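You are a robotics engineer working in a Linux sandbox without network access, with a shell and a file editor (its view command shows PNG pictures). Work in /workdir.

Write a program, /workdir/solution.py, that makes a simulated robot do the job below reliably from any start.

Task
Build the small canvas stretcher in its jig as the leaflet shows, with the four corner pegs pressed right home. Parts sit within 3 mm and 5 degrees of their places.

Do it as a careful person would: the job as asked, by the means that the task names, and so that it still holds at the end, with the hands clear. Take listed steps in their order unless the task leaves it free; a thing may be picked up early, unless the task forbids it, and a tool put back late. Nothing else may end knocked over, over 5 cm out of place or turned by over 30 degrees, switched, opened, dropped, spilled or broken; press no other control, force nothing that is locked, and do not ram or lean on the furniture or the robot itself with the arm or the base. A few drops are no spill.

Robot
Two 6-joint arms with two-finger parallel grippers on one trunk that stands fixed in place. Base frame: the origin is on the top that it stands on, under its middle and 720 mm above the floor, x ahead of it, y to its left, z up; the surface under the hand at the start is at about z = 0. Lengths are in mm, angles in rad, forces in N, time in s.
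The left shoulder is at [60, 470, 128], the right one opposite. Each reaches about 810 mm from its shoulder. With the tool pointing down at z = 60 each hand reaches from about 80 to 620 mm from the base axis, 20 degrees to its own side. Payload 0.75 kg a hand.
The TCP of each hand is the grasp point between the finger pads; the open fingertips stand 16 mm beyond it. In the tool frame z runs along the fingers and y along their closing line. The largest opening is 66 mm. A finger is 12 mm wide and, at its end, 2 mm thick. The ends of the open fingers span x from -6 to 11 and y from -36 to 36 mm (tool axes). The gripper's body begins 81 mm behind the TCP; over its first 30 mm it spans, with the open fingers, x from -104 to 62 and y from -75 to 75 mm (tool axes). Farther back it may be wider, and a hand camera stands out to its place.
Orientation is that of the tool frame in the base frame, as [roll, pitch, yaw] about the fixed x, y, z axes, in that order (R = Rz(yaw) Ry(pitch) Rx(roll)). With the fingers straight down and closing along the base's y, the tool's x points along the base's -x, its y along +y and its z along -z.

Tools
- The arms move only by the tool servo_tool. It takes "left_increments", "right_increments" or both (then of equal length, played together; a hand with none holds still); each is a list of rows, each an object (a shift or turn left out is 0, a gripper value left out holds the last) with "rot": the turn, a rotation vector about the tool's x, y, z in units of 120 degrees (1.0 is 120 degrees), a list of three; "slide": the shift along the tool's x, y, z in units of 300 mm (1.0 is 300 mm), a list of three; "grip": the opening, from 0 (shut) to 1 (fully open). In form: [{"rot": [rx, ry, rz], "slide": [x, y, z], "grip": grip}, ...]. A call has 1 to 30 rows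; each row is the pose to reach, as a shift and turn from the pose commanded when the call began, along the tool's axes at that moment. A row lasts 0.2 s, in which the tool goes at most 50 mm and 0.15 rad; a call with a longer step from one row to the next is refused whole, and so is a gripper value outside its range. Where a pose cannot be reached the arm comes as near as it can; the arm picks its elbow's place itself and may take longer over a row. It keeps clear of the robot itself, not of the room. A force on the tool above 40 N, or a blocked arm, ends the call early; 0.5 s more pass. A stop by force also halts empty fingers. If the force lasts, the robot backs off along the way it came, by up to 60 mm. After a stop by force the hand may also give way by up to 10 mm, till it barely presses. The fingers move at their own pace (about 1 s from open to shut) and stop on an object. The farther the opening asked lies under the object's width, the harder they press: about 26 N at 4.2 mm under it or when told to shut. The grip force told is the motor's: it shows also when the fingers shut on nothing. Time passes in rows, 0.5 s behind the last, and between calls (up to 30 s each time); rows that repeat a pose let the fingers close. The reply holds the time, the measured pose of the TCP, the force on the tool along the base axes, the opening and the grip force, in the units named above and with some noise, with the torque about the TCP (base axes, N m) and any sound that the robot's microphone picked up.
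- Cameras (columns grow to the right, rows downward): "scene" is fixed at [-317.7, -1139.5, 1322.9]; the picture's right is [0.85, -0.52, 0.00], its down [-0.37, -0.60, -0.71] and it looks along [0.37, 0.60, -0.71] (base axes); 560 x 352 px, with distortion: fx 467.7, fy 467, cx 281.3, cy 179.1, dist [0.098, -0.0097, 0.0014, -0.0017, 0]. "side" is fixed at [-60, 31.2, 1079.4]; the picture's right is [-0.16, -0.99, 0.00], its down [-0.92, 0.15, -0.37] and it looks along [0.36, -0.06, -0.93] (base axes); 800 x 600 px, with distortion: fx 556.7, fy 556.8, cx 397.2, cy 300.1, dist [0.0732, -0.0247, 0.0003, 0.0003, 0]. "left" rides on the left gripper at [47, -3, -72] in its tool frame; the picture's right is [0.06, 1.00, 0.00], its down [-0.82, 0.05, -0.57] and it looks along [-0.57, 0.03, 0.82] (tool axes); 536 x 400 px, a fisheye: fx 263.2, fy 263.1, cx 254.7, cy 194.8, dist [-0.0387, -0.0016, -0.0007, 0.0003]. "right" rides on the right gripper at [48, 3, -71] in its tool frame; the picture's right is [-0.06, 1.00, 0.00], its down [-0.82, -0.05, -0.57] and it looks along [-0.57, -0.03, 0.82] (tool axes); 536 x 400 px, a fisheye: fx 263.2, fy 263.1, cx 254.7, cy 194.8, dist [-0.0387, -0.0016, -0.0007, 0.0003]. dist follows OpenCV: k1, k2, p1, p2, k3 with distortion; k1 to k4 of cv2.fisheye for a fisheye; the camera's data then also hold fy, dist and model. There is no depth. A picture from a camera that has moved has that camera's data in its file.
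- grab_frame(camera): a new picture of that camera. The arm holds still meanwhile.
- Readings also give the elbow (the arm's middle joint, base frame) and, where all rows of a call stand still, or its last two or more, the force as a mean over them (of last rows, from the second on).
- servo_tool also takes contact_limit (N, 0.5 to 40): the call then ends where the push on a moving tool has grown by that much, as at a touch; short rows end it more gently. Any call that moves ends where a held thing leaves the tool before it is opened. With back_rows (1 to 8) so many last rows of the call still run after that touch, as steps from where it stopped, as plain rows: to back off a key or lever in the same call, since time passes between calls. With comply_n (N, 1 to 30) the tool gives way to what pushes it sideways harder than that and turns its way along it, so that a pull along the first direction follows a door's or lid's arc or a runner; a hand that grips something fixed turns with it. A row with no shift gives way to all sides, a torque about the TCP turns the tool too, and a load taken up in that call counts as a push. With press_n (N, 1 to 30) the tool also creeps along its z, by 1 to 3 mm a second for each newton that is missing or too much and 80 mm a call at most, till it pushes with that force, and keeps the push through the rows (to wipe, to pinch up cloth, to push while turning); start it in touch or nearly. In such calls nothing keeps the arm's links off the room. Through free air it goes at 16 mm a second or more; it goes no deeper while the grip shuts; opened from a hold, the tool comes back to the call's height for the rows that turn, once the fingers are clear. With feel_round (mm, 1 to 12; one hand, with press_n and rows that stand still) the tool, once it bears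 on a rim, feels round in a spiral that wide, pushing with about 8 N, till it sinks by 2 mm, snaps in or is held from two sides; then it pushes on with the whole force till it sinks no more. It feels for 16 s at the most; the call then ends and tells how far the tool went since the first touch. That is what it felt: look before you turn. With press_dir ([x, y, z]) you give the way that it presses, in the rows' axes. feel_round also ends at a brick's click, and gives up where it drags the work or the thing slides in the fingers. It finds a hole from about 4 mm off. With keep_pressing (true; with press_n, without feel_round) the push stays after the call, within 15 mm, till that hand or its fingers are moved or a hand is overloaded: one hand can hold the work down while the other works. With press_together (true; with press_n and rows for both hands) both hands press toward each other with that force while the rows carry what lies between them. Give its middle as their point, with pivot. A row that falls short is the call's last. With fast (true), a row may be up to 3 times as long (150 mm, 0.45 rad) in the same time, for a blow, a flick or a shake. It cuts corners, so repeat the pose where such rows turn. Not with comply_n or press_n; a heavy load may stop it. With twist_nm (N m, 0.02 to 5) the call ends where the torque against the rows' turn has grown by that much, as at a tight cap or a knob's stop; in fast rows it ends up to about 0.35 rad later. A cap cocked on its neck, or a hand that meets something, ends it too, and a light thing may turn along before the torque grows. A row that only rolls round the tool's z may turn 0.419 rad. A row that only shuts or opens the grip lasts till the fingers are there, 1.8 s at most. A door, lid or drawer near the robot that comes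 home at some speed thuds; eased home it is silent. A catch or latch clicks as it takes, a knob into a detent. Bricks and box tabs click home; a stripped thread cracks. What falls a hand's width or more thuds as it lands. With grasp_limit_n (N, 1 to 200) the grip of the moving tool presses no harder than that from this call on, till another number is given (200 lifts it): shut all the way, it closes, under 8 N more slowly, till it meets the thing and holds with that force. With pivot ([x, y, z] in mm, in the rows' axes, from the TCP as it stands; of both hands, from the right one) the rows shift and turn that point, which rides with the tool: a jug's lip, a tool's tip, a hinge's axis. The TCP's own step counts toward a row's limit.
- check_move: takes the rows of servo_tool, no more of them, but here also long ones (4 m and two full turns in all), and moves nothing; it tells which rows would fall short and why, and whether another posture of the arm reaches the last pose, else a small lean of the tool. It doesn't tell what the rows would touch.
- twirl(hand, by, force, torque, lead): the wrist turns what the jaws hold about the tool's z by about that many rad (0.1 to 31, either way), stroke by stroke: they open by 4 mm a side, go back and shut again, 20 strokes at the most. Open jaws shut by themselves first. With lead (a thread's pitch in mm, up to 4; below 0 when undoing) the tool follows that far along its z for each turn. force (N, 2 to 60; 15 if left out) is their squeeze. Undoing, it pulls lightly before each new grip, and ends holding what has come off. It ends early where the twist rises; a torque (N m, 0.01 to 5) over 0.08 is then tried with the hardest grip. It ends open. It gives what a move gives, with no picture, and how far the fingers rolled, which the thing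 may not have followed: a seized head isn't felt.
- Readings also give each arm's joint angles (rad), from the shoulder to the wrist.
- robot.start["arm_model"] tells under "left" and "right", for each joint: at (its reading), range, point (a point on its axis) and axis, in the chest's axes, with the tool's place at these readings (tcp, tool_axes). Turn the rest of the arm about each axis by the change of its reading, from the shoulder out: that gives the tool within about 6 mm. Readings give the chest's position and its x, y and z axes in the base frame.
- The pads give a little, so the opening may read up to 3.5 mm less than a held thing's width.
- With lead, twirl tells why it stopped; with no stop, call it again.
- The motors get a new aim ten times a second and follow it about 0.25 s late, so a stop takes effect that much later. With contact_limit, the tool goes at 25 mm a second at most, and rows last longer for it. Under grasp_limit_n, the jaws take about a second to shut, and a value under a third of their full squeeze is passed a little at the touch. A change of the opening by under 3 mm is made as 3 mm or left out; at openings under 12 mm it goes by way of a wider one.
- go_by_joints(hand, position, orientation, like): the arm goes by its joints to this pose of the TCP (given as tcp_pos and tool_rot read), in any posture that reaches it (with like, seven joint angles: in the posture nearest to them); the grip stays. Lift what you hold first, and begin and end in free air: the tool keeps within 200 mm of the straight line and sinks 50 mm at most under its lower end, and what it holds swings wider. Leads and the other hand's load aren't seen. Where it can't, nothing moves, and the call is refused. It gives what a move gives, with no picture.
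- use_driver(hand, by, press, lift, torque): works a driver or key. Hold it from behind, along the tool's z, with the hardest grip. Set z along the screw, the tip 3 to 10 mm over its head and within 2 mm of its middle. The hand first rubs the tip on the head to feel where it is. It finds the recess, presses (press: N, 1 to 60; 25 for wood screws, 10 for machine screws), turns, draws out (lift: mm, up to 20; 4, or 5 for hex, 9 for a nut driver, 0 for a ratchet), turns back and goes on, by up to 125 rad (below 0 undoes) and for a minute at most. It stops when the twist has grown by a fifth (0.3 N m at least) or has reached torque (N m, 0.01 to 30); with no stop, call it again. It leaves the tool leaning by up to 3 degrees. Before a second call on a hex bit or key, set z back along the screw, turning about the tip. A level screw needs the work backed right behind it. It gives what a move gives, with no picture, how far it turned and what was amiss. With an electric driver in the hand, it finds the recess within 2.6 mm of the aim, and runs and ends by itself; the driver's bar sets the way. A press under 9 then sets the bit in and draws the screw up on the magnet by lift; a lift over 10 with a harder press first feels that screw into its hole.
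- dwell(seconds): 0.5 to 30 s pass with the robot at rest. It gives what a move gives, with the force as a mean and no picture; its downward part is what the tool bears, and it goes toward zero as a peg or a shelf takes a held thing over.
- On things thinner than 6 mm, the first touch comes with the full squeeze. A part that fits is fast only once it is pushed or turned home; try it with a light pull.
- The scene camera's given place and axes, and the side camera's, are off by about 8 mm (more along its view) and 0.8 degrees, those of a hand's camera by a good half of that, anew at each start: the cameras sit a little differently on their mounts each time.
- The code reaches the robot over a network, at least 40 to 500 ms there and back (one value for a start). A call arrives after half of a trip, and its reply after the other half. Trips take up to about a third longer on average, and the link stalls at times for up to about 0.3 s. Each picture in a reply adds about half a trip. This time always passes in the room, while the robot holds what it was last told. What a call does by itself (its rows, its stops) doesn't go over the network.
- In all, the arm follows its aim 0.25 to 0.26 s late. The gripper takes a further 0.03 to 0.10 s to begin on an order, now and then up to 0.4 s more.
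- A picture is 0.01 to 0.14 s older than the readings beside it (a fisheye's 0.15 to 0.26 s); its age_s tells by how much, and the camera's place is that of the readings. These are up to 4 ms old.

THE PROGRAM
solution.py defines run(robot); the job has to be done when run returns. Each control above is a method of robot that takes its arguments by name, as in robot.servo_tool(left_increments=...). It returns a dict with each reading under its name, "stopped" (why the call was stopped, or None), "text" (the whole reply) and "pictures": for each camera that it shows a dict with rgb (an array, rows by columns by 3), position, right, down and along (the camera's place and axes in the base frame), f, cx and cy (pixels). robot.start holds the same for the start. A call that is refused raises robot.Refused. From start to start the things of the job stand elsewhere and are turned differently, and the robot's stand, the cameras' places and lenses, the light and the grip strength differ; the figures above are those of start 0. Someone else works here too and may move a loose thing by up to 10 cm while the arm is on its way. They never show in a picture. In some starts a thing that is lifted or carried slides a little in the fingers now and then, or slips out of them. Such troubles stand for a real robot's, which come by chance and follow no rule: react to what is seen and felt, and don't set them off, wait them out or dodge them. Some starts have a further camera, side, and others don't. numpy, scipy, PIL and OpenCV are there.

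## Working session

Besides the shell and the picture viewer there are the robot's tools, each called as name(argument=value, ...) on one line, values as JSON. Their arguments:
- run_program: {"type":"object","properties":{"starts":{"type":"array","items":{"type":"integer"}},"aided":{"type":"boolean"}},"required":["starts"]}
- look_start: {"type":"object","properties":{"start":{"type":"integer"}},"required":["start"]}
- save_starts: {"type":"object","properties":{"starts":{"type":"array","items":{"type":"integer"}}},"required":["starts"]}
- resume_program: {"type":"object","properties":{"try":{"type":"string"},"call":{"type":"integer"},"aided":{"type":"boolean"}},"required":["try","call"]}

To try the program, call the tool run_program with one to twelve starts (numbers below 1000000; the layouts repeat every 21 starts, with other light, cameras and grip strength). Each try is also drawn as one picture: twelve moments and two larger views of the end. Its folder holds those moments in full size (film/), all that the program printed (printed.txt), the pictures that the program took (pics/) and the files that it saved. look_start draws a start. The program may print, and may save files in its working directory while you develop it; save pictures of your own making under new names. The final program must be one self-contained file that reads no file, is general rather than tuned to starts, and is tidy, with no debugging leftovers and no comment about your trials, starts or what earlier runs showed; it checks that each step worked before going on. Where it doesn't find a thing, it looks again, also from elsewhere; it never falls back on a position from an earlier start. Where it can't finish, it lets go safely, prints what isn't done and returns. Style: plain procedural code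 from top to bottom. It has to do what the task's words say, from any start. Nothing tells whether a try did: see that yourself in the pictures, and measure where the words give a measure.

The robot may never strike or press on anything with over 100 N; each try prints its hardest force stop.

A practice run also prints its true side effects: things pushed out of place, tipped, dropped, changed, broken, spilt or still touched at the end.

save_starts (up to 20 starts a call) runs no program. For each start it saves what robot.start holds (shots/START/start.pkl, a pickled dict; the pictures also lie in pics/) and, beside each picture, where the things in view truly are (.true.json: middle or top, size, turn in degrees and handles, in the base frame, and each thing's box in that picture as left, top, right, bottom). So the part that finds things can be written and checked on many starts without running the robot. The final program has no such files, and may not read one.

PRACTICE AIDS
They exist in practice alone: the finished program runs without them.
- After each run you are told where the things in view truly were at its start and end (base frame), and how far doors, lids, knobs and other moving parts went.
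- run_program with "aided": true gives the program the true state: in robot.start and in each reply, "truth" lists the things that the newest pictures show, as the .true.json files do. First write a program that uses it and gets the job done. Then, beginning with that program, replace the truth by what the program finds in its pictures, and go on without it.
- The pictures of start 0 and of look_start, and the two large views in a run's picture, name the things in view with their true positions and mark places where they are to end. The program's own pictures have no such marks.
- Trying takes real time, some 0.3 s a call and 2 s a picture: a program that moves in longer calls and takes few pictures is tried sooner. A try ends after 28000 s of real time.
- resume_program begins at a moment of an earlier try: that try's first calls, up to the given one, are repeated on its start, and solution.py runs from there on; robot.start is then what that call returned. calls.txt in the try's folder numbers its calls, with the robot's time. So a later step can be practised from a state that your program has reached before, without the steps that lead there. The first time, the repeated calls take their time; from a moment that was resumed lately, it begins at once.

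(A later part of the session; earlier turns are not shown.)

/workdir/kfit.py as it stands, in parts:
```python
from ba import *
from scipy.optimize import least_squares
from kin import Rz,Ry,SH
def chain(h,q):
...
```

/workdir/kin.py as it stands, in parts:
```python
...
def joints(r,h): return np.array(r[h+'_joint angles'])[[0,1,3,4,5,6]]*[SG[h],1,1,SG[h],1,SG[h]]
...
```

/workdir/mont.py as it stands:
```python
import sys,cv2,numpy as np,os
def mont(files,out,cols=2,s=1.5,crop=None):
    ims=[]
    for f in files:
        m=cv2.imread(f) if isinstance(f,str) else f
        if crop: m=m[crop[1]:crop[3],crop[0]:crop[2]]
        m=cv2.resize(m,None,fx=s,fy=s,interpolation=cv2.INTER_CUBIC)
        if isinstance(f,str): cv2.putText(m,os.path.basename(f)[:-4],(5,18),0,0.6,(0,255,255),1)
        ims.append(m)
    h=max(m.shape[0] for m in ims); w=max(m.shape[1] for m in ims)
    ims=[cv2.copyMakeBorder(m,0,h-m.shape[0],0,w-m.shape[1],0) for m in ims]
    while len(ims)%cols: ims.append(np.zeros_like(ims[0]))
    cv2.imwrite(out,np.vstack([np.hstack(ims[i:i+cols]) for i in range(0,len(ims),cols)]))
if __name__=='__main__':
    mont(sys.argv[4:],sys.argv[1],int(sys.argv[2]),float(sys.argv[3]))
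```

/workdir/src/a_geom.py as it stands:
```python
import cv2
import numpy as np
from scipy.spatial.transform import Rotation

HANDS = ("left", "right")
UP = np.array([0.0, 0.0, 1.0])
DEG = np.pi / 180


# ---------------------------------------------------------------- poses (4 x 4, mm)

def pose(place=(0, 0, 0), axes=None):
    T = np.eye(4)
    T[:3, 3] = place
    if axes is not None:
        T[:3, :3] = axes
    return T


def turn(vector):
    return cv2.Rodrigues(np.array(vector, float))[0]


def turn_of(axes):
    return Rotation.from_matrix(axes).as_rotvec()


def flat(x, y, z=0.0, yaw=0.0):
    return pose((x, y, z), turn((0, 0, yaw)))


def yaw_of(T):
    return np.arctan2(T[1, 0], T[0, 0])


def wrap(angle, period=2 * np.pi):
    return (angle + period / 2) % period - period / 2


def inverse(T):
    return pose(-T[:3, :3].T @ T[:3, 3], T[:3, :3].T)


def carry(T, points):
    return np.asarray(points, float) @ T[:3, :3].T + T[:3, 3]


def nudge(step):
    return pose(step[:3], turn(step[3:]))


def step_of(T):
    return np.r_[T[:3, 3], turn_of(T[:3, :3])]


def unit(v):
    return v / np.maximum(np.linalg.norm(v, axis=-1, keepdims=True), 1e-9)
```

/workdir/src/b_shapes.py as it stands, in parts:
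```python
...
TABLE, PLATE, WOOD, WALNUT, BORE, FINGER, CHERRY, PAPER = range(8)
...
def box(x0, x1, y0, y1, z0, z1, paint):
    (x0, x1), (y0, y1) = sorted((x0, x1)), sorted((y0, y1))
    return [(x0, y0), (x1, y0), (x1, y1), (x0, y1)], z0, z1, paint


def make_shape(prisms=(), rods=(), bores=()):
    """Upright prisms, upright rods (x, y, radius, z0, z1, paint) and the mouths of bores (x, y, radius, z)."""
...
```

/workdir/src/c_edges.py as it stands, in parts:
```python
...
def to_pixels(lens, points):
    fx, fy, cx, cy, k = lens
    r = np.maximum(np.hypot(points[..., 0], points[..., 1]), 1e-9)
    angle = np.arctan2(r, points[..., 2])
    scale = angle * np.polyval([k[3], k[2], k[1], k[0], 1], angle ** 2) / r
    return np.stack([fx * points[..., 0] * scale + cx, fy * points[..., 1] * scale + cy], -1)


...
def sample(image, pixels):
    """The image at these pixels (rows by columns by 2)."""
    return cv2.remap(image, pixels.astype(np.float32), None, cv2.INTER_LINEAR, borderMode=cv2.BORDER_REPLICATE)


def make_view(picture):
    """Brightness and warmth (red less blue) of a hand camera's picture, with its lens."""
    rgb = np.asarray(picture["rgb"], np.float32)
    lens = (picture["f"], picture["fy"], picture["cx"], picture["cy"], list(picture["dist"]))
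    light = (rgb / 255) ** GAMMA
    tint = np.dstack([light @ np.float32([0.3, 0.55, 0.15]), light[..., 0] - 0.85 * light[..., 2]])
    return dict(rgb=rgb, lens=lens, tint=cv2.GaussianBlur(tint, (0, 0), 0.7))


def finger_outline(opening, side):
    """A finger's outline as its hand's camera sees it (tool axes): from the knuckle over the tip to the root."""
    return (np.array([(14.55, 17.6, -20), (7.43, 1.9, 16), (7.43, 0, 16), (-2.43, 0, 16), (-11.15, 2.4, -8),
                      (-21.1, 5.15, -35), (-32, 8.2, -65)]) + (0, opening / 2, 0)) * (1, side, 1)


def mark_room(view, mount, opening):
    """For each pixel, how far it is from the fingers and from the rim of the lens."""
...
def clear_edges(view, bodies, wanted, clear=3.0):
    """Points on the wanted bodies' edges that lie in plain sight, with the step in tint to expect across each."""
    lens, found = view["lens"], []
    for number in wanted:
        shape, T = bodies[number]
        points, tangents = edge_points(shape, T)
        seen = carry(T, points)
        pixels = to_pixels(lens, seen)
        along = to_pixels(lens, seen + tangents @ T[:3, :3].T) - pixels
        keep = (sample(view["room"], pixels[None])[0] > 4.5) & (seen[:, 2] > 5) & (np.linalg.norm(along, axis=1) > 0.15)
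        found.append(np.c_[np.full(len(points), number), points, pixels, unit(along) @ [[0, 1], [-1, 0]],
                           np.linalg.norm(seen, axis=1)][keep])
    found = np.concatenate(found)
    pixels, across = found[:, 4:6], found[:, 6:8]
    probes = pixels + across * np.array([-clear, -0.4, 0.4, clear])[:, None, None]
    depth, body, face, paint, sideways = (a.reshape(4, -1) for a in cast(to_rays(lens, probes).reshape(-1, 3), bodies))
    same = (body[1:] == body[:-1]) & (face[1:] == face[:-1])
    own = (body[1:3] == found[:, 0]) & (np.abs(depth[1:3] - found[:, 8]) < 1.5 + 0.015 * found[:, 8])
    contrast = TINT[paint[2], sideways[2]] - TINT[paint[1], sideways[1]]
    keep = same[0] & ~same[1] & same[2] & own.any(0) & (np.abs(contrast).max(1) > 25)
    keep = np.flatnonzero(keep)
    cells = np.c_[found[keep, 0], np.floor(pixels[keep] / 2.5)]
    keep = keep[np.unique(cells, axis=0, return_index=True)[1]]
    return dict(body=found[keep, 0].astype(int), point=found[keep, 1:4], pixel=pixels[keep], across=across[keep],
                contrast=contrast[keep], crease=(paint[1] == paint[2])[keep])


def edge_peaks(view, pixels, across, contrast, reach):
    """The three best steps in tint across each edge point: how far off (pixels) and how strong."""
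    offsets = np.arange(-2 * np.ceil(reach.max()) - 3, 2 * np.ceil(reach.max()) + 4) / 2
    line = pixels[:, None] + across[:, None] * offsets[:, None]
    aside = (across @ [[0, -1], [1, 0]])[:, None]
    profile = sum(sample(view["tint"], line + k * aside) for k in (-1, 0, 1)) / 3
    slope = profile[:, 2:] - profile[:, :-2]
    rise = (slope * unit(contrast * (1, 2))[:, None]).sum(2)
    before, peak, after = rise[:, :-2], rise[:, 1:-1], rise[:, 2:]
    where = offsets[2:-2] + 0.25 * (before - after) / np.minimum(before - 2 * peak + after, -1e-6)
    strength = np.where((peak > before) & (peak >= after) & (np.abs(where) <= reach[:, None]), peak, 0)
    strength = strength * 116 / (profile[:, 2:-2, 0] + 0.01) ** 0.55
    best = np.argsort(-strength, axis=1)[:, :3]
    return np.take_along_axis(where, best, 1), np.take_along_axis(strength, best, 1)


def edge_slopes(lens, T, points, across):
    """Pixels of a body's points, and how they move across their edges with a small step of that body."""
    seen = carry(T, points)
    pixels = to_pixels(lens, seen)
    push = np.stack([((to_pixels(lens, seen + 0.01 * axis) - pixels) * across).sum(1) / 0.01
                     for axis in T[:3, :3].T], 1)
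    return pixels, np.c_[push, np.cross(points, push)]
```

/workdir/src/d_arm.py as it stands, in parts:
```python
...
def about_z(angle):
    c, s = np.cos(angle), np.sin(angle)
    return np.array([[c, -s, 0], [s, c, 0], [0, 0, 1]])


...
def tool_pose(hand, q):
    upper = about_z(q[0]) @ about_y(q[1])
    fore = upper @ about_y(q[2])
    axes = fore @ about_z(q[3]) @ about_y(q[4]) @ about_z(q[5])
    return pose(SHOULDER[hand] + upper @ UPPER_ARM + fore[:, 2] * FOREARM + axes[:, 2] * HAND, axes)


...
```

View /workdir/w/a.png

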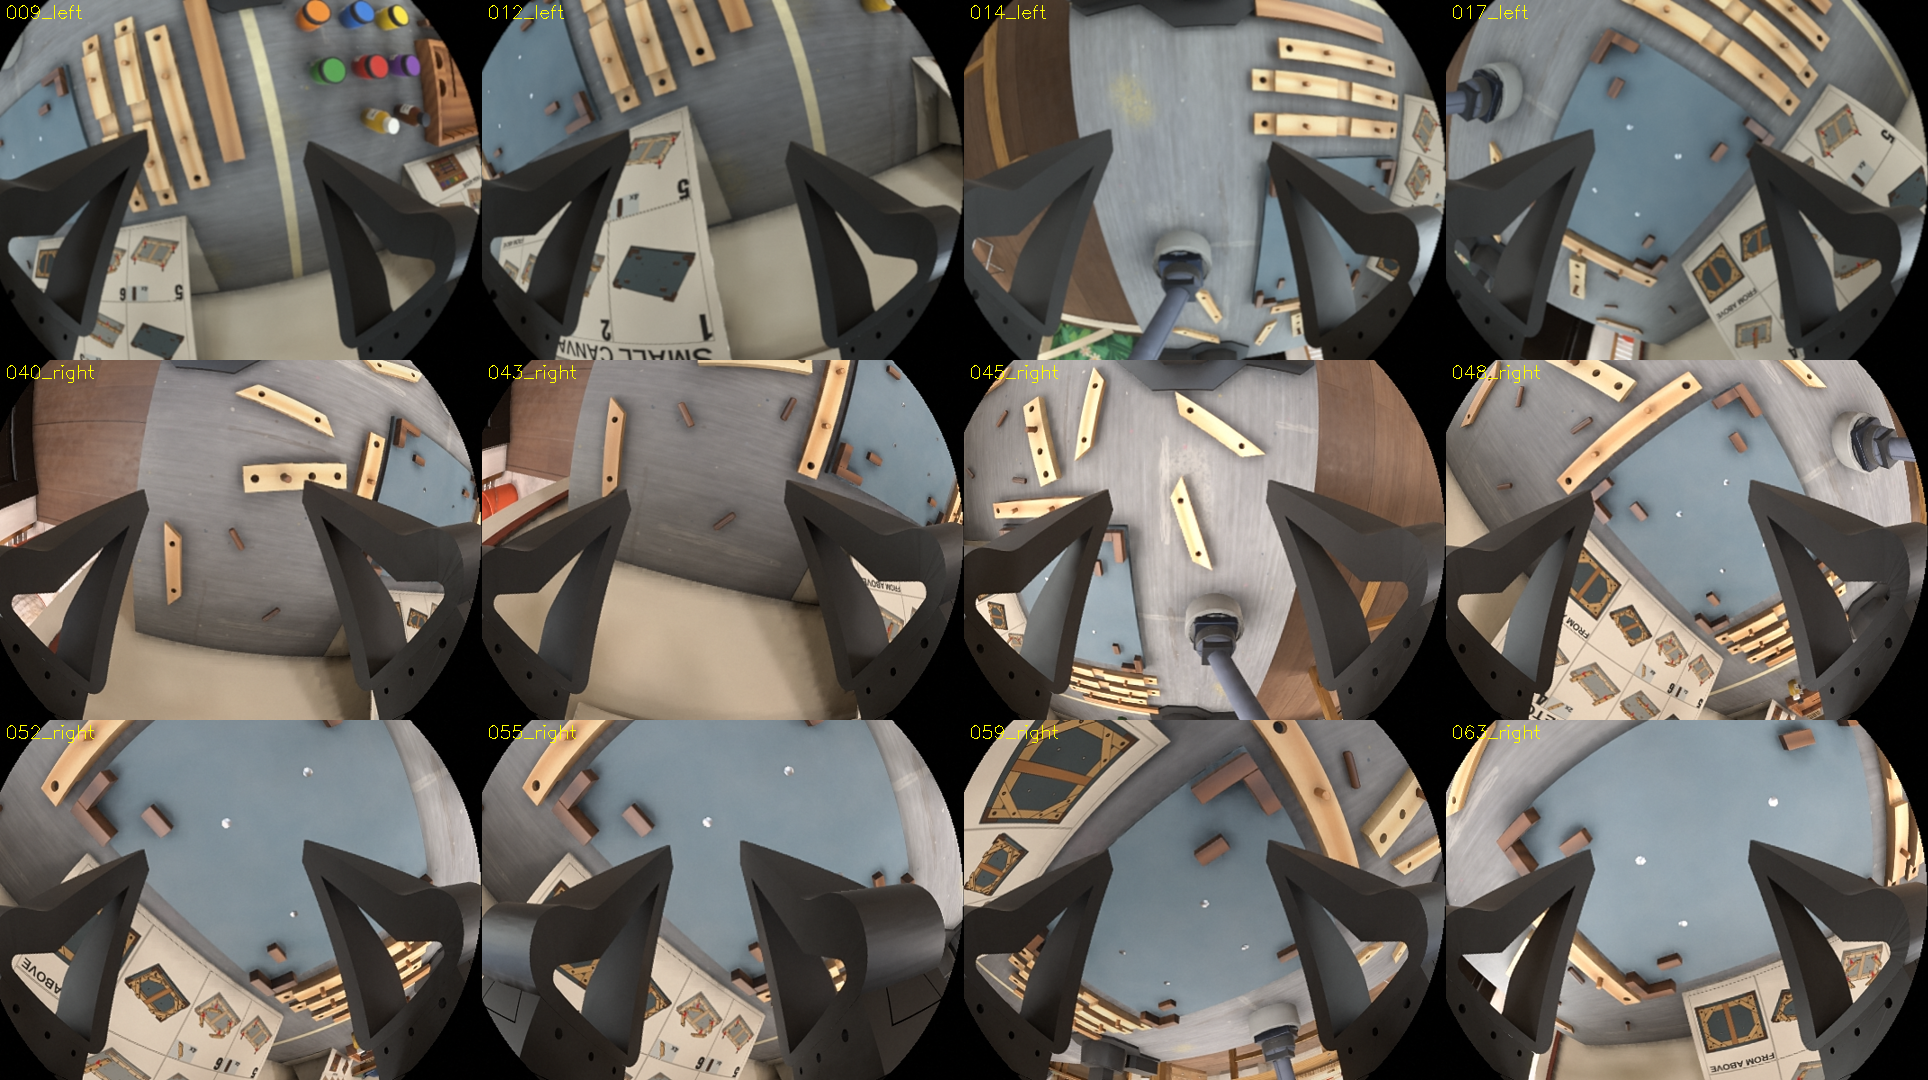

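```bash
cd /workdir; cat >> src/b_shapes.py <<'E'


def make_kit():
    """The jig and the parts, each in its own axes: x along it, z up from its foot (a peg: along z, from its middle)."""
    ends, corners = (-1, 1), [(a, b) for a in (-1, 1) for b in (-1, 1)]
    jig = [box(-137.5, 137.5, -167.5, 167.5, 0, 12, PLATE)]
    for a, b in corners:
        jig += [box(a * 120.5, a * 133.7, b * 116, b * 163.7, 12, 29.5, WALNUT),
                box(a * 86, a * 120.5, b * 150.5, b * 163.7, 12, 29.5, WALNUT),
                box(a * 77.2, a * 89.4, b * 85, b * 111.7, 12, 22, WALNUT)]
    return dict(
        jig=make_shape(jig),
        long=make_shape([box(-150, 150, -15, 15, 0, 9, WOOD)] + [box(a * 15.4, a * 119.5, -15, 15, 9, 18, WOOD) for a in ends],
                        [(a * 75, 0, 3.9, 18, 34, WOOD) for a in ends], [(a * 135, 0, 5.4, 9) for a in ends]),
        short=make_shape([box(-120, 120, -15, 15, 9, 18, WOOD), box(-89.5, 89.5, -15, 15, 0, 9, WOOD)],
                         [(a * 45, 0, 3.9, 18, 34, WOOD) for a in ends], [(a * 105, 0, 5.4, 18) for a in ends]),
        cross=make_shape([box(-120, 120, -15, 15, 9, 18, CHERRY), box(-89.5, 89.5, -15, 15, 0, 9, CHERRY)]),
        brace=make_shape([([(-75.6, -12), (75.6, -12), (51.6, 12), (-51.6, 12)], 0, 12, WOOD)], [],
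                         [(a * 42.43, 0, 4.4, 12) for a in ends]),
        block=make_shape([box(-75, 75, -18, 18, 0, 18, WOOD)], [], [(x, 0, 5.6, 18) for x in (-60, -20, 20, 60)]),
        peg=make_shape([], [(0, 0, 5, -18, 18, WALNUT)]))


KIT = make_kit()
E
python3 - <<'E'
s=open('/workdir/src/c_edges.py').read()
s=s.replace('''    """Brightness and warmth (red less blue) of a hand camera's picture, with its lens."""
    rgb = np.asarray(picture["rgb"], np.float32)
    lens = (picture["f"], picture["fy"], picture["cx"], picture["cy"], list(picture["dist"]))
    light = (rgb / 255) ** GAMMA
    tint = np.dstack([light @ np.float32([0.3, 0.55, 0.15]), light[..., 0] - 0.85 * light[..., 2]])
    return dict(rgb=rgb, lens=lens, tint=cv2.GaussianBlur(tint, (0, 0), 0.7))''','''    """A hand camera's picture as tint (brightness and red less blue, in linear light), hue and shade (their logs)."""
    rgb = np.asarray(picture["rgb"], np.float32)
    lens = (picture["f"], picture["fy"], picture["cx"], picture["cy"], list(picture["dist"]))
    light = cv2.GaussianBlur((rgb / 255) ** 2.2, (0, 0), 0.7)
    tint = np.dstack([light @ np.float32([0.3, 0.55, 0.15]), light[..., 0] - 0.85 * light[..., 2]])
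    return dict(rgb=rgb, lens=lens, tint=tint, shade=np.log(tint[..., 0] + 0.01),
                hue=np.log((light[..., 0] + 0.01) / (light[..., 2] + 0.01)))''')
open('/workdir/src/c_edges.py','w').write(s)
s=open('/workdir/src/a_geom.py').read()
s=s.replace('from scipy.spatial','from scipy.optimize import least_squares\nfrom scipy.spatial')
open('/workdir/src/a_geom.py','w').write(s)
E
cat > src/e_fit.py <<'E'


# ---------------------------------------------------------------- fitting shapes to a picture

# Standard deviations: of a joint's error, of its play from picture to picture, and of the rest of a camera's pose.
JOINT_ERROR = np.array([2, 2, 2, 4, 2.5, 2.5]) * DEG
JOINT_PLAY = np.array([3, 3, 3, 5, 4, 10]) / 1000
CAMERA_PLAY = np.array([0.4, 0.4, 0.4, 0.002, 0.002, 0.002])


def finger_edges(lens, mount, opening):
    """Points on both fingers' outlines, their pixels, and the way out of the fingers there."""
    points, tangents = [], []
    for side in (-1, 1):
        line = finger_outline(opening, side)
        for first, count in ((0, 14), (2, 6), (3, 10), (4, 10)):
            along = line[first + 1] - line[first]
            points.append(line[first] + np.outer(np.linspace(0.15, 0.85, count), along))
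            tangents.append(np.tile(unit(along) * side, (count, 1)))
    points, tangents = np.concatenate(points), np.concatenate(tangents)
    pixels = to_pixels(lens, carry(inverse(mount), points))
    return points, pixels, unit(to_pixels(lens, carry(inverse(mount), points + tangents)) - pixels) @ [[0, 1], [-1, 0]]


def fit_mount(mount, views):
    """Where the camera sits on its hand, from the outline of the fingers in these views."""
    shifts = np.stack(np.meshgrid(np.arange(-15, 16), np.arange(-12, 13), np.arange(-24, 25)), -1).reshape(-1, 3)
    score = 0
    for view in views:
        points, _, across = finger_edges(view["lens"], mount, view["opening"])
        pixels = to_pixels(view["lens"], carry(inverse(mount), points[::3] - shifts[:, None]))
        pixels, across = pixels.reshape(31, -1, 2), np.tile(across[::3], (len(shifts) // 31, 1))
        rise = sample(view["shade"], pixels + 2.5 * across) - sample(view["shade"], pixels - 2.5 * across)
        score = score + np.clip(rise, -0.3, 0.8).reshape(len(shifts), -1).mean(1)

    def moved(step):
        return pose(step[:3]) @ mount @ pose(axes=turn(step[3:]))

    def misses(step):
        gaps = [((to_pixels(lens, carry(inverse(moved(step)), points)) - pixels) * across).sum(1) / 0.3
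                for lens, points, pixels, across in marks]
        return np.concatenate(gaps + [step / (5, 5, 8, 0.006, 0.006, 0.006)])

    step = np.r_[shifts[score.argmax()], 0.0, 0, 0]
    for reach in (4.0, 2.0):
        marks = []
        for view in views:
            points, pixels, across = finger_edges(view["lens"], moved(step), view["opening"])
            where, strength = edge_peaks(view, pixels, across, np.tile((1.0, 0), (len(points), 1)), reach)
            good = strength[:, 0] > 8
            marks.append((view["lens"], points[good], (pixels + across * where[:, :1])[good], across[good]))
        step = least_squares(misses, step, loss="soft_l1", x_scale="jac").x
    return moved(step)


def camera_spread(arm, read, doubt):
    """The covariance of the camera's pose, in its own axes, for joints with this doubt."""
    q = read + arm["offset"]
    back = inverse(tool_pose(arm["hand"], q) @ arm["mount"])
    slopes = np.array([step_of(back @ tool_pose(arm["hand"], q + 1e-5 * axis) @ arm["mount"]) for axis in np.eye(6)]).T / 1e-5
    return slopes @ (doubt + np.diag(JOINT_PLAY ** 2)) @ slopes.T + np.diag(CAMERA_PLAY ** 2)


def fit_view(view, camera, spread, things, spreads, reaches, held=None):
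    """Bring the camera and some of the things onto the picture's edges.

    spreads maps a thing's number to the covariance of its pose, or to None for a landmark; other things only hide
    what is behind them. Thing number held rides with the camera. Gives the camera, the things' poses, for each thing
    its count of edge points and the share of them that fit, and the weight of the landmarks on the camera's pose.
    """
    free = [number for number, own in spreads.items() if own is not None]
    priors = [camera] + [inverse(camera) @ things[n]["pose"] if n == held else things[n]["pose"] for n in free]
    stiffness = block_diag(*[np.linalg.inv(own) for own in [spread] + [spreads[n] for n in free]])
    state = list(priors)

    def in_camera(number):
        T = state[1 + free.index(number)] if number in free else things[number]["pose"]
        return T if number == held else inverse(state[0]) @ T

    for reach in reaches:
        edges = clear_edges(view, [(KIT[thing["kind"]], in_camera(n)) for n, thing in enumerate(things)], spreads)
        edges = {key: values[~edges["crease"] | (reach <= 4)] for key, values in edges.items()}
        body, across = edges["body"], edges["across"]
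        if not len(body):
            return camera, [thing["pose"] for thing in things], {n: (0, 0.0) for n in spreads}, np.zeros((6, 6))
        where, strength = edge_peaks(view, edges["pixel"], across, edges["contrast"], reach)
        sure = (strength > 4) * np.sqrt(np.minimum(strength, 40) / (np.minimum(strength[:, :1], 40) + 1e-6)) ** 3
        for sweep in range(5):
            slopes, shift, depth = np.zeros((len(body), len(stiffness))), np.zeros(len(body)), np.ones(len(body))
            for number in set(body):
                own, T = body == number, in_camera(number)
                seen = carry(T, edges["point"][own])
                pixels, push = edge_slopes(view["lens"], np.eye(4), seen, across[own])
                shift[own], depth[own] = ((pixels - edges["pixel"][own]) * across[own]).sum(1), np.linalg.norm(seen, axis=1)
                if number != held:
                    slopes[own, :6] = -push
                if number in free:
                    first, push = 6 + 6 * free.index(number), push[:, :3] @ T[:3, :3]
                    slopes[own, first:first + 6] = np.c_[push, np.cross(edges["point"][own], push)]
            noise = np.hypot(0.35, 50 / depth)
            gaps = where - shift[:, None]
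            trust = sure / (1 + (gaps / np.maximum(noise, reach / 2 / (1 + sweep))[:, None]) ** 2)
            best = trust.argmax(1)[:, None]
            gap = np.take_along_axis(gaps, best, 1)[:, 0]
            weight = np.take_along_axis(trust, best, 1)[:, 0] / noise ** 2 / 6
            drift = np.concatenate([step_of(inverse(prior) @ T) for prior, T in zip(priors, state)])
            steps = np.linalg.solve(slopes.T @ (slopes * weight[:, None]) + stiffness,
                                    slopes.T @ (weight * gap) - stiffness @ drift)
            state = [T @ nudge(step) for T, step in zip(state, steps.reshape(-1, 6))]
    fitting = ((np.abs(gaps) < 2.2 * noise[:, None]) & (sure > 0.3)).any(1)
    marks = ~np.isin(body, free)
    view["fit"] = dict(edges, fitting=fitting, pixel=edges["pixel"] + across * shift[:, None])
    return (state[0], [state[0] @ in_camera(n) for n in range(len(things))],
            {n: ((body == n).sum(), (fitting & (body == n)).sum() / max(1, (body == n).sum())) for n in spreads},
            slopes[marks, :6].T @ (slopes[marks, :6] * weight[marks, None]))


def note_sight(arm, view, camera, jig, weight):
    """Keep what a picture of the jig says about the arm's joints."""
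    spread = np.linalg.inv(weight + np.diag([1e-3] * 3 + [10] * 3)) + camera_spread(arm, view["read"], np.zeros((6, 6)))
    arm["sights"].append((view["read"], inverse(jig) @ camera, np.linalg.cholesky(np.linalg.inv(spread)).T))


def calibrate(arms, jig):
    """The joints' errors and the jig's pose that best explain all sights of it."""
    def misses(x):
        found = [x[3:] / np.tile(JOINT_ERROR, len(arms))]
        for arm, offset in zip(arms, x[3:].reshape(-1, 6)):
            found += [scale @ step_of(inverse(flat(x[0], x[1], 0, x[2]) @ camera)
                                      @ tool_pose(arm["hand"], read + offset) @ arm["mount"])
                      for read, camera, scale in arm["sights"]]
        return np.concatenate(found)

    start = np.concatenate([[jig[0, 3], jig[1, 3], yaw_of(jig)]] + [arm["offset"] for arm in arms])
    fit = least_squares(misses, start, loss="soft_l1", f_scale=2, x_scale=np.r_[1, 1, np.full(len(start) - 2, 0.003)], ftol=1e-4)
    slopes = fit.jac[:, 3:]
    doubt = np.linalg.inv(slopes.T @ slopes)
    for number, arm in enumerate(arms):
        own = slice(6 * number, 6 * number + 6)
        arm.update(offset=fit.x[3:][own], doubt=doubt[own, own], local=np.zeros(6))
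    return flat(fit.x[0], fit.x[1], 0, fit.x[2])


def seen_from_above(view, camera, channel, grid):
    """A channel of the picture at a grid of places, and where these are in plain sight."""
    pixels = to_pixels(view["lens"], carry(inverse(camera), grid))
    return sample(view[channel], pixels), sample(view["room"], pixels) > 2


def place_grid(middle, half, cell, z):
    steps = np.arange(-half, half + cell / 2, cell)
    x, y = np.meshgrid(middle[0] + steps, middle[1] + steps, indexing="ij")
    return np.stack([x, y, np.full(x.shape, float(z))], -1)


def search_jig(view, camera):
    """The jig's rough pose in the camera, from its cold plate and warm blocks; the camera may be tilted by degrees."""
    spots = place_grid((0, 0), 216, 4, 0)
    patterns = []
    for yaw in np.arange(-15, 16, 3) * DEG:
        x, y = np.abs(spots @ about_z(yaw))[..., :2].transpose(2, 0, 1)
        blocks = ((x > 86) & (y > 116) & ((x > 120) | (y > 150))) | ((x > 77) & (x < 90) & (y > 85) & (y < 112))
        plate, round_it = (x < 137.5) & (y < 167.5), (x < 160) & (y < 190)
        pattern = np.where(plate, np.where(blocks & (x < 134) & (y < 164), 3, -0.3 - 0.7 * ((x > 115) | (y > 145))), round_it)
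        patterns.append((yaw, np.float32(pattern - pattern[round_it].mean() * round_it)))
    grid, best = place_grid((320, 0), 420, 4, 14), (-np.inf, None)
    for tilt in [(a * DEG, b * DEG, 0) for a in range(-9, 10, 3) for b in range(-9, 10, 3) if a * a + b * b < 100]:
        tilted = pose(camera[:3, 3], turn(tilt) @ camera[:3, :3])
        hue, clear = seen_from_above(view, tilted, "hue", grid)
        hue = np.float32(np.clip(hue - np.median(hue[clear]), -0.6, 0.3) * clear)
        for yaw, pattern in patterns:
            score = cv2.matchTemplate(hue, pattern, cv2.TM_CCORR)
            i, j = np.unravel_index(score.argmax(), score.shape)
            if score[i, j] > best[0]:
                best = (score[i, j], inverse(tilted) @ flat(*grid[i + 54, j + 54, :2], 0, yaw))
    return best[1]
E
sed -i 's/^from scipy.optimize/from scipy.linalg import block_diag\nfrom scipy.optimize/' src/a_geom.py
python3 - <<'E'
s=open('/workdir/src/c_edges.py').read()
s=s.replace("offsets = np.arange(-2 * np.ceil(reach.max()) - 3, 2 * np.ceil(reach.max()) + 4) / 2","offsets = np.arange(-2 * np.ceil(reach) - 3, 2 * np.ceil(reach) + 4) / 2").replace("<= reach[:, None]), peak","<= reach), peak")
open('/workdir/src/c_edges.py','w').write(s)
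E
cat > dev.py <<'E'
import pickle,glob,json,sys,time,os
os.environ.setdefault('OMP_NUM_THREADS','1')
for f in sorted(glob.glob('/workdir/src/*.py')): exec(compile(open(f).read(),f,'exec'))
from mont import mont
np.set_printoptions(linewidth=200,suppress=True,precision=2)
D6=np.array([1,1,1,57.3,57.3,57.3])
NAME={'long stretcher bar':'long','short stretcher bar':'short','cross bar':'cross','small mitred brace':'brace','corner peg':'peg','peg block':'block'}
def truth(i):
    T={}
    for f in glob.glob(f'/workdir/shots/{i}/pics/*.true.json'):
        for t in json.load(open(f))['things']: T[(t['name'],tuple(t['centre']))]=t
    return list(T.values())
def draw(view,s=2):
    m=cv2.resize(view['rgb'][...,::-1].astype(np.uint8),None,fx=s,fy=s,interpolation=cv2.INTER_CUBIC); E=view.get('fit')
    if E:
      for p,ok in zip(E['pixel'],E['fitting']): cv2.circle(m,tuple(np.round((p+0.5)*s-0.5).astype(int).tolist()),1,(0,255,0) if ok else (0,0,255),-1)
    return m
E
cat > t1.py <<'E'
from dev import *
OUT={}
for i in map(int,sys.argv[1:]):
    L=pickle.load(open(f'runs/008_start{i}/log.pkl','rb')); arms=[]; t0=time.time(); V={}
    for h in HANDS:
        for e in L:
            if e['hand']==h: V[h,e['tag']]=dict(make_view(e['pic']),read=e['read'],opening=e['opening']); M0=e['mount']
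        a=dict(hand=h,offset=np.zeros(6),local=np.zeros(6),sights=[],doubt=np.diag(JOINT_ERROR**2)); arms.append(a)
        a['mount']=fit_mount(M0,[V[h,'j1'],V[h,'f']]); d=step_of(a['mount']@inverse(M0)); d[:3]=a['mount'][:3,3]-M0[:3,3]
        for k,v in V.items():
            if k[0]==h: mark_room(v,a['mount'],v['opening'])
        qs=[]
        for tag in ('s4','j1','j2','j3','j4'):
            v=V[h,tag]; C=tool_pose(h,v['read']+a['offset'])@a['mount']
            if tag=='s4':
                rel=search_jig(v,C); jig=C@rel; jig=flat(jig[0,3],jig[1,3],0,yaw_of(jig)); C=jig@inverse(rel); sp=np.diag([15,15,15,.05,.05,.05])**2
            else: sp=camera_spread(a,v['read'],a['doubt'])
            C2,_,q,W=fit_view(v,C,sp,[dict(kind='jig',pose=jig)],{0:None},(12,12,8,5,3,2))
            note_sight(a,v,C2,jig,W); qs.append('%d/%.2f/%.1f'%(*q[0],np.linalg.norm(step_of(inverse(C)@C2)[:3]))); jig=calibrate([a],jig)
        print(i,h,d*D6,qs,jig[:2,3])
    jig=calibrate(arms,jig)
    print('   jig',jig[:2,3],round(yaw_of(jig)/DEG,2),[a['offset']/DEG for a in arms],'t',round(time.time()-t0,1))
    for a in arms: print('   res',np.array([np.abs(step_of(inverse(jig@c@inverse(a['mount']))@tool_pose(a['hand'],r+a['offset'])))*D6 for r,c,s in a['sights']]).max(0))
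    pickle.dump((arms,jig,V),open(f'w/cal{i}.pkl','wb'))
E
python3 t1.py 0 1 3 4 6 7 > w/o1 & python3 t1.py 9 11 13 14 16 19 > w/o2; wait; cat w/o1 w/o2
```

```text
Traceback (most recent call last):
  File "/workdir/t1.py", line 9, in <module>
    a['mount']=fit_mount(M0,[V[h,'j1'],V[h,'f']]); d=step_of(a['mount']@inverse(M0)); d[:3]=a['mount'][:3,3]-M0[:3,3]
               ~~~~~~~~~^^^^^^^^^^^^^^^^^^^^^^^^^
  File "/workdir/src/e_fit.py", line 33, in fit_mount
    rise = sample(view["shade"], pixels + 2.5 * across) - sample(view["shade"], pixels - 2.5 * across)
           ~~~~~~^^^^^^^^^^^^^^^^^^^^^^^^^^^^^^^^^^^^^^
  File "/workdir/src/c_edges.py", line 24, in sample
    return cv2.remap(image, pixels.astype(np.float32), None, cv2.INTER_LINEAR, borderMode=cv2.BORDER_REPLICATE)
           ~~~~~~~~~^^^^^^^^^^^^^^^^^^^^^^^^^^^^^^^^^^^^^^^^^^^^^^^^^^^^^^^^^^^^^^^^^^^^^^^^^^^^^^^^^^^^^^^^^^^
cv2.error: OpenCV(4.12.0) /io/opencv/modules/imgproc/src/imgwarp.cpp:1713: error: (-215:Assertion failed) dst.cols < SHRT_MAX && dst.rows < SHRT_MAX && src.cols < SHRT_MAX && src.rows < SHRT_MAX in function 'remap'

Traceback (most recent call last):
  File "/workdir/t1.py", line 9, in <module>
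    a['mount']=fit_mount(M0,[V[h,'j1'],V[h,'f']]); d=step_of(a['mount']@inverse(M0)); d[:3]=a['mount'][:3,3]-M0[:3,3]
               ~~~~~~~~~^^^^^^^^^^^^^^^^^^^^^^^^^
  File "/workdir/src/e_fit.py", line 33, in fit_mount
    rise = sample(view["shade"], pixels + 2.5 * across) - sample(view["shade"], pixels - 2.5 * across)
           ~~~~~~^^^^^^^^^^^^^^^^^^^^^^^^^^^^^^^^^^^^^^
  File "/workdir/src/c_edges.py", line 24, in sample
    return cv2.remap(image, pixels.astype(np.float32), None, cv2.INTER_LINEAR, borderMode=cv2.BORDER_REPLICATE)
           ~~~~~~~~~^^^^^^^^^^^^^^^^^^^^^^^^^^^^^^^^^^^^^^^^^^^^^^^^^^^^^^^^^^^^^^^^^^^^^^^^^^^^^^^^^^^^^^^^^^^
cv2.error: OpenCV(4.12.0) /io/opencv/modules/imgproc/src/imgwarp.cpp:1713: error: (-215:Assertion failed) dst.cols < SHRT_MAX && dst.rows < SHRT_MAX && src.cols < SHRT_MAX && src.rows < SHRT_MAX in function 'remap'
```

```bash
cd /workdir; python3 - <<'E'
s=open('/workdir/src/e_fit.py').read()
s=s.replace("np.stack(np.meshgrid(np.arange(-15, 16), np.arange(-12, 13), np.arange(-24, 25)), -1)","np.stack(np.meshgrid(np.arange(-15, 16), np.arange(-12, 13), np.arange(-24, 25, 2)), -1)")
s=s.replace("""        pixels, across = pixels.reshape(31, -1, 2), np.tile(across[::3], (len(shifts) // 31, 1))
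        rise = sample(view["shade"], pixels + 2.5 * across) - sample(view["shade"], pixels - 2.5 * across)
        score = score + np.clip(rise, -0.3, 0.8).reshape(len(shifts), -1).mean(1)""","""        rise = sample(view["shade"], pixels + 2.5 * across[::3]) - sample(view["shade"], pixels - 2.5 * across[::3])
        score = score + np.clip(rise, -0.3, 0.8).mean(1)""")
open('/workdir/src/e_fit.py','w').write(s)
s=open('/workdir/src/c_edges.py').read()
s=s.replace('keep = (sample(view["room"], pixels[None])[0] > 4.5)','keep = (sample(view["room"], pixels[None])[0] > 4.5)')
open('/workdir/src/c_edges.py','w').write(s)
E
python3 t1.py 0 1 3 4 6 7 > w/o1 & python3 t1.py 9 11 13 14 16 19 > w/o2; wait; cat w/o1 w/o2
```

```text
0 left [ 5.06  2.03  0.25 -0.63 -0.26 -0.65] ['314/0.91/18.5', '448/0.88/9.3', '342/0.92/3.3', '339/0.86/1.7', '490/0.88/0.9'] [322.09 -53.19]
0 right [-4.96  4.63  3.85  0.36  0.42  0.58] ['396/0.94/17.6', '429/0.96/0.7', '373/0.90/1.8', '382/0.95/1.0', '397/0.93/1.1'] [333.32 -51.25]
   jig [329.36 -49.2 ] 0.42 [array([ 0.82, -0.1 , -0.06, -0.62,  1.14, -8.26]), array([ 0.51,  0.24, -0.06, -1.1 , -0.47, -0.16])] t 2.2
   res [0.45 1.04 0.55 0.15 0.22 0.16]
   res [0.85 0.86 0.68 0.09 0.14 0.09]
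1 left [-0.55  1.12 -2.01 -0.17  0.35  0.17] ['393/0.95/16.1', '458/0.99/4.0', '417/0.93/2.5', '439/0.97/1.5', '382/0.96/1.1'] [323.31  -4.3 ]
1 right [ 0.38  3.   -2.79  0.32 -0.14 -0.26] ['357/0.99/21.6', '442/0.99/2.0', '355/0.98/1.9', '400/0.96/1.6', '381/0.98/1.3'] [331.97   5.18]
   jig [329.39   2.77] 0.83 [array([ 0.96, -0.78,  0.94, -1.56,  0.11,  3.7 ]), array([ 0.08, -0.18,  0.32,  1.51, -1.97, -1.91])] t 2.1
   res [1.12 0.56 1.   0.32 0.19 0.1 ]
   res [1.06 0.58 1.   0.11 0.25 0.12]
3 left [ 5.44  2.27 -6.22 -0.65  0.15 -0.33] ['348/0.94/10.3', '458/0.97/2.2', '351/0.96/1.8', '420/0.95/2.0', '402/0.95/0.9'] [328.82  -5.82]
3 right [-3.8   3.49 -4.76 -0.25 -0.46  0.43] ['339/0.97/14.1', '421/0.91/0.7', '353/0.97/0.8', '410/0.94/1.1', '376/0.93/0.8'] [335.13   3.65]
   jig [333.11   0.62] 0.39 [array([ 0.76, -0.81,  0.75, -1.75, -1.6 , -1.15]), array([-0.01, -0.32,  0.44,  0.57, -2.2 ,  0.11])] t 2.1
   res [1.11 1.23 1.44 0.3  0.12 0.19]
   res [0.75 0.38 0.74 0.16 0.24 0.12]
4 left [-3.24 -0.21  1.93 -0.7  -0.12  0.06] ['405/0.99/9.2', '443/0.98/2.3', '410/0.96/1.5', '425/0.98/1.6', '377/0.94/1.0'] [331.18  -2.09]
4 right [ 7.37 -0.73 -7.74 -0.06 -0.31  0.08] ['375/0.98/18.5', '445/0.98/0.9', '351/0.99/1.1', '581/0.96/1.0', '384/0.94/1.2'] [346.46  -3.13]
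   jig [334.14   1.73] 0.64 [array([ 0.49, -0.33,  0.41, -0.38, -1.17,  2.64]), array([ 1.35, -0.01, -0.16, -2.13, -3.01,  0.54])] t 2.2
   res [0.78 0.54 0.54 0.24 0.22 0.16]
   res [0.8  0.84 0.73 0.17 0.21 0.18]
6 left [-5.41 -1.42 -0.7   0.39  0.02  0.01] ['374/0.16/23.7', '418/0.16/6.5', '415/0.26/10.3', '517/0.07/4.4', '284/0.17/2.8'] [361.96  47.05]
6 right [ -0.88   1.87 -11.51  -0.14  -0.21   0.17] ['332/0.56/18.5', '434/0.43/13.5', '374/0.29/6.4', '342/0.15/7.8', '353/0.32/6.6'] [306.97   0.05]
   jig [308.95   6.63] -1.66 [array([-7.18,  2.02, -0.01,  2.55, -0.21,  1.3 ]), array([ 0.19,  0.96,  1.62,  3.21, -0.5 ,  0.56])] t 2.2
   res [7.1  4.02 9.99 1.99 0.72 2.37]
   res [10.18  6.49  5.27  1.3   0.8   1.76]
7 left [-0.1   1.44  0.93 -0.    0.09  0.29] ['388/0.93/4.2', '471/0.92/2.6', '420/0.91/1.2', '436/0.92/1.6', '390/0.87/1.1'] [332.26   1.87]
7 right [  0.03  -3.57 -11.22   0.24   0.09  -0.2 ] ['358/0.90/23.3', '456/0.92/3.2', '419/0.91/2.0', '411/0.83/1.3', '339/0.95/1.2'] [343.42  -7.36]
   jig [328.56   0.48] 0.43 [array([-0.4 , -0.04,  0.11,  1.23, -0.01,  1.94]), array([ 1.76,  0.05,  0.15, -3.75, -1.72, -2.87])] t 2.1
   res [0.75 0.55 0.47 0.23 0.13 0.07]
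   res [0.93 0.67 0.97 0.17 0.13 0.1 ]
9 left [-1.54  0.72  2.48  0.11  0.28 -1.05] ['399/0.93/30.5', '447/0.90/3.6', '374/0.94/2.4', '475/0.92/1.4', '360/0.92/1.3'] [280.75  -1.86]
9 right [-4.87  2.31  0.95  0.02 -0.05 -0.04] ['393/0.94/29.7', '434/0.93/1.0', '321/0.96/1.5', '389/0.83/1.7', '352/0.81/0.9'] [279.43   1.92]
   jig [279.54  -0.28] 0.15 [array([-0.02, -0.31,  0.28, -0.67, -0.93,  3.28]), array([-0.14,  0.06,  0.04, -0.06,  0.09,  0.61])] t 2.2
   res [1.11 0.68 1.06 0.24 0.17 0.17]
   res [0.98 0.31 0.69 0.13 0.23 0.13]
11 left [-4.43  4.66  2.83 -0.09  0.14  0.14] ['389/0.98/20.7', '446/0.98/0.4', '419/0.95/0.7', '361/0.99/1.5', '377/0.97/0.6'] [321.35  -1.88]
11 right [ 3.15 -3.02  0.89 -0.11  0.27 -0.05] ['393/0.94/4.2', '446/0.98/3.8', '421/0.99/1.8', '434/0.91/2.2', '395/0.96/1.1'] [321.06   4.41]
   jig [320.91   1.17] 0.21 [array([ 0.15, -0.54,  0.88, -0.32,  1.68,  0.51]), array([-0.19, -0.29,  0.65,  1.12,  1.11, -3.34])] t 2.1
   res [0.95 0.59 0.56 0.14 0.18 0.13]
   res [1.   0.74 0.78 0.12 0.25 0.11]
13 left [-2.27  1.41 -1.11 -0.5  -0.03 -0.2 ] ['351/0.99/58.6', '429/0.97/1.0', '402/0.97/1.8', '361/0.97/2.5', '369/0.98/1.6'] [331.11   6.44]
13 right [-0.31  1.8   0.58 -0.54  0.12 -0.22] ['365/0.98/21.4', '451/0.97/1.5', '404/0.98/2.0', '516/0.93/2.0', '360/0.97/1.3'] [350.66 -14.55]
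   jig [328.65   1.69] 0.72 [array([-0.5 ,  0.73, -0.53,  3.15,  1.6 , -1.48]), array([ 2.88,  1.22, -0.98, -6.8 , -0.89,  0.1 ])] t 2.2
   res [0.83 0.9  1.15 0.33 0.21 0.07]
   res [0.51 1.45 1.54 0.14 0.14 0.12]
14 left [ 0.63  0.8  -6.62  0.35  0.01  0.13] ['367/0.98/11.3', '419/0.97/2.1', '340/0.97/1.9', '391/0.97/1.3', '386/0.94/1.3'] [330.43   2.3 ]
14 right [-0.65 -1.84  0.13 -0.12 -0.22  0.5 ] ['401/0.95/20.7', '452/1.00/0.9', '366/0.93/1.2', '415/0.97/1.2', '399/0.92/0.8'] [317.62  11.08]
   jig [327.12   3.37] 0.25 [array([-0.22, -0.48,  1.16,  1.89,  0.1 , -2.47]), array([-1.29, -0.33,  0.41,  4.17, -0.31, -0.68])] t 2.4
   res [0.93 0.25 0.58 0.19 0.21 0.08]
   res [0.75 0.38 0.5  0.11 0.29 0.07]
16 left [-0.45 -0.3  -0.94 -0.67  0.13 -0.18] ['363/0.97/15.9', '458/0.92/3.2', '411/0.90/1.2', '431/0.86/0.9', '370/0.86/1.4'] [330.95   5.36]
16 right [-1.16 -7.    7.65 -0.54  0.08 -0.38] ['409/0.93/17.9', '452/0.96/1.4', '411/0.85/2.3', '394/0.83/2.1', '397/0.81/1.2'] [328.8    0.32]
   jig [327.76   2.21] 0.45 [array([-0.47, -0.07,  0.35,  2.31,  0.19,  1.51]), array([ 0.2 ,  0.32, -0.09, -0.51, -0.27,  1.58])] t 2.2
   res [0.7  1.42 0.38 0.13 0.09 0.1 ]
   res [0.69 1.39 1.31 0.25 0.27 0.12]
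19 left [ 1.07 -2.03 -4.84 -0.82  0.09 -0.36] ['304/0.90/22.1', '569/0.96/3.9', '518/0.99/0.7', '331/0.94/0.7', '431/0.92/1.1'] [ 322.17 -103.36]
19 right [-6.46 -0.32  2.38 -0.11  0.2   0.06] ['498/0.99/4.0', '379/1.00/0.9', '342/1.00/1.2', '398/0.93/1.0', '281/0.99/0.7'] [321.81 -89.31]
   jig [326.71 -96.98] 0.19 [array([ 0.72, -0.6 ,  1.16, -1.03,  0.44,  0.9 ]), array([-1.01, -0.6 ,  0.58,  3.89, -0.32, -0.81])] t 2.2
   res [1.   1.74 0.68 0.32 0.17 0.16]
   res [1.11 0.56 0.76 0.17 0.16 0.11]
```

```bash
cd /workdir; python3 - <<'E'
from dev import *
arms,jig,V=pickle.load(open('w/cal6.pkl','rb'))
ims=[draw(V[h,t],1) for h in HANDS for t in ('s4','j1','j2')]
cv2.imwrite('w/a.png',np.vstack([np.hstack(ims[:3]),np.hstack(ims[3:])]))
E
```

```text
(no output)
```

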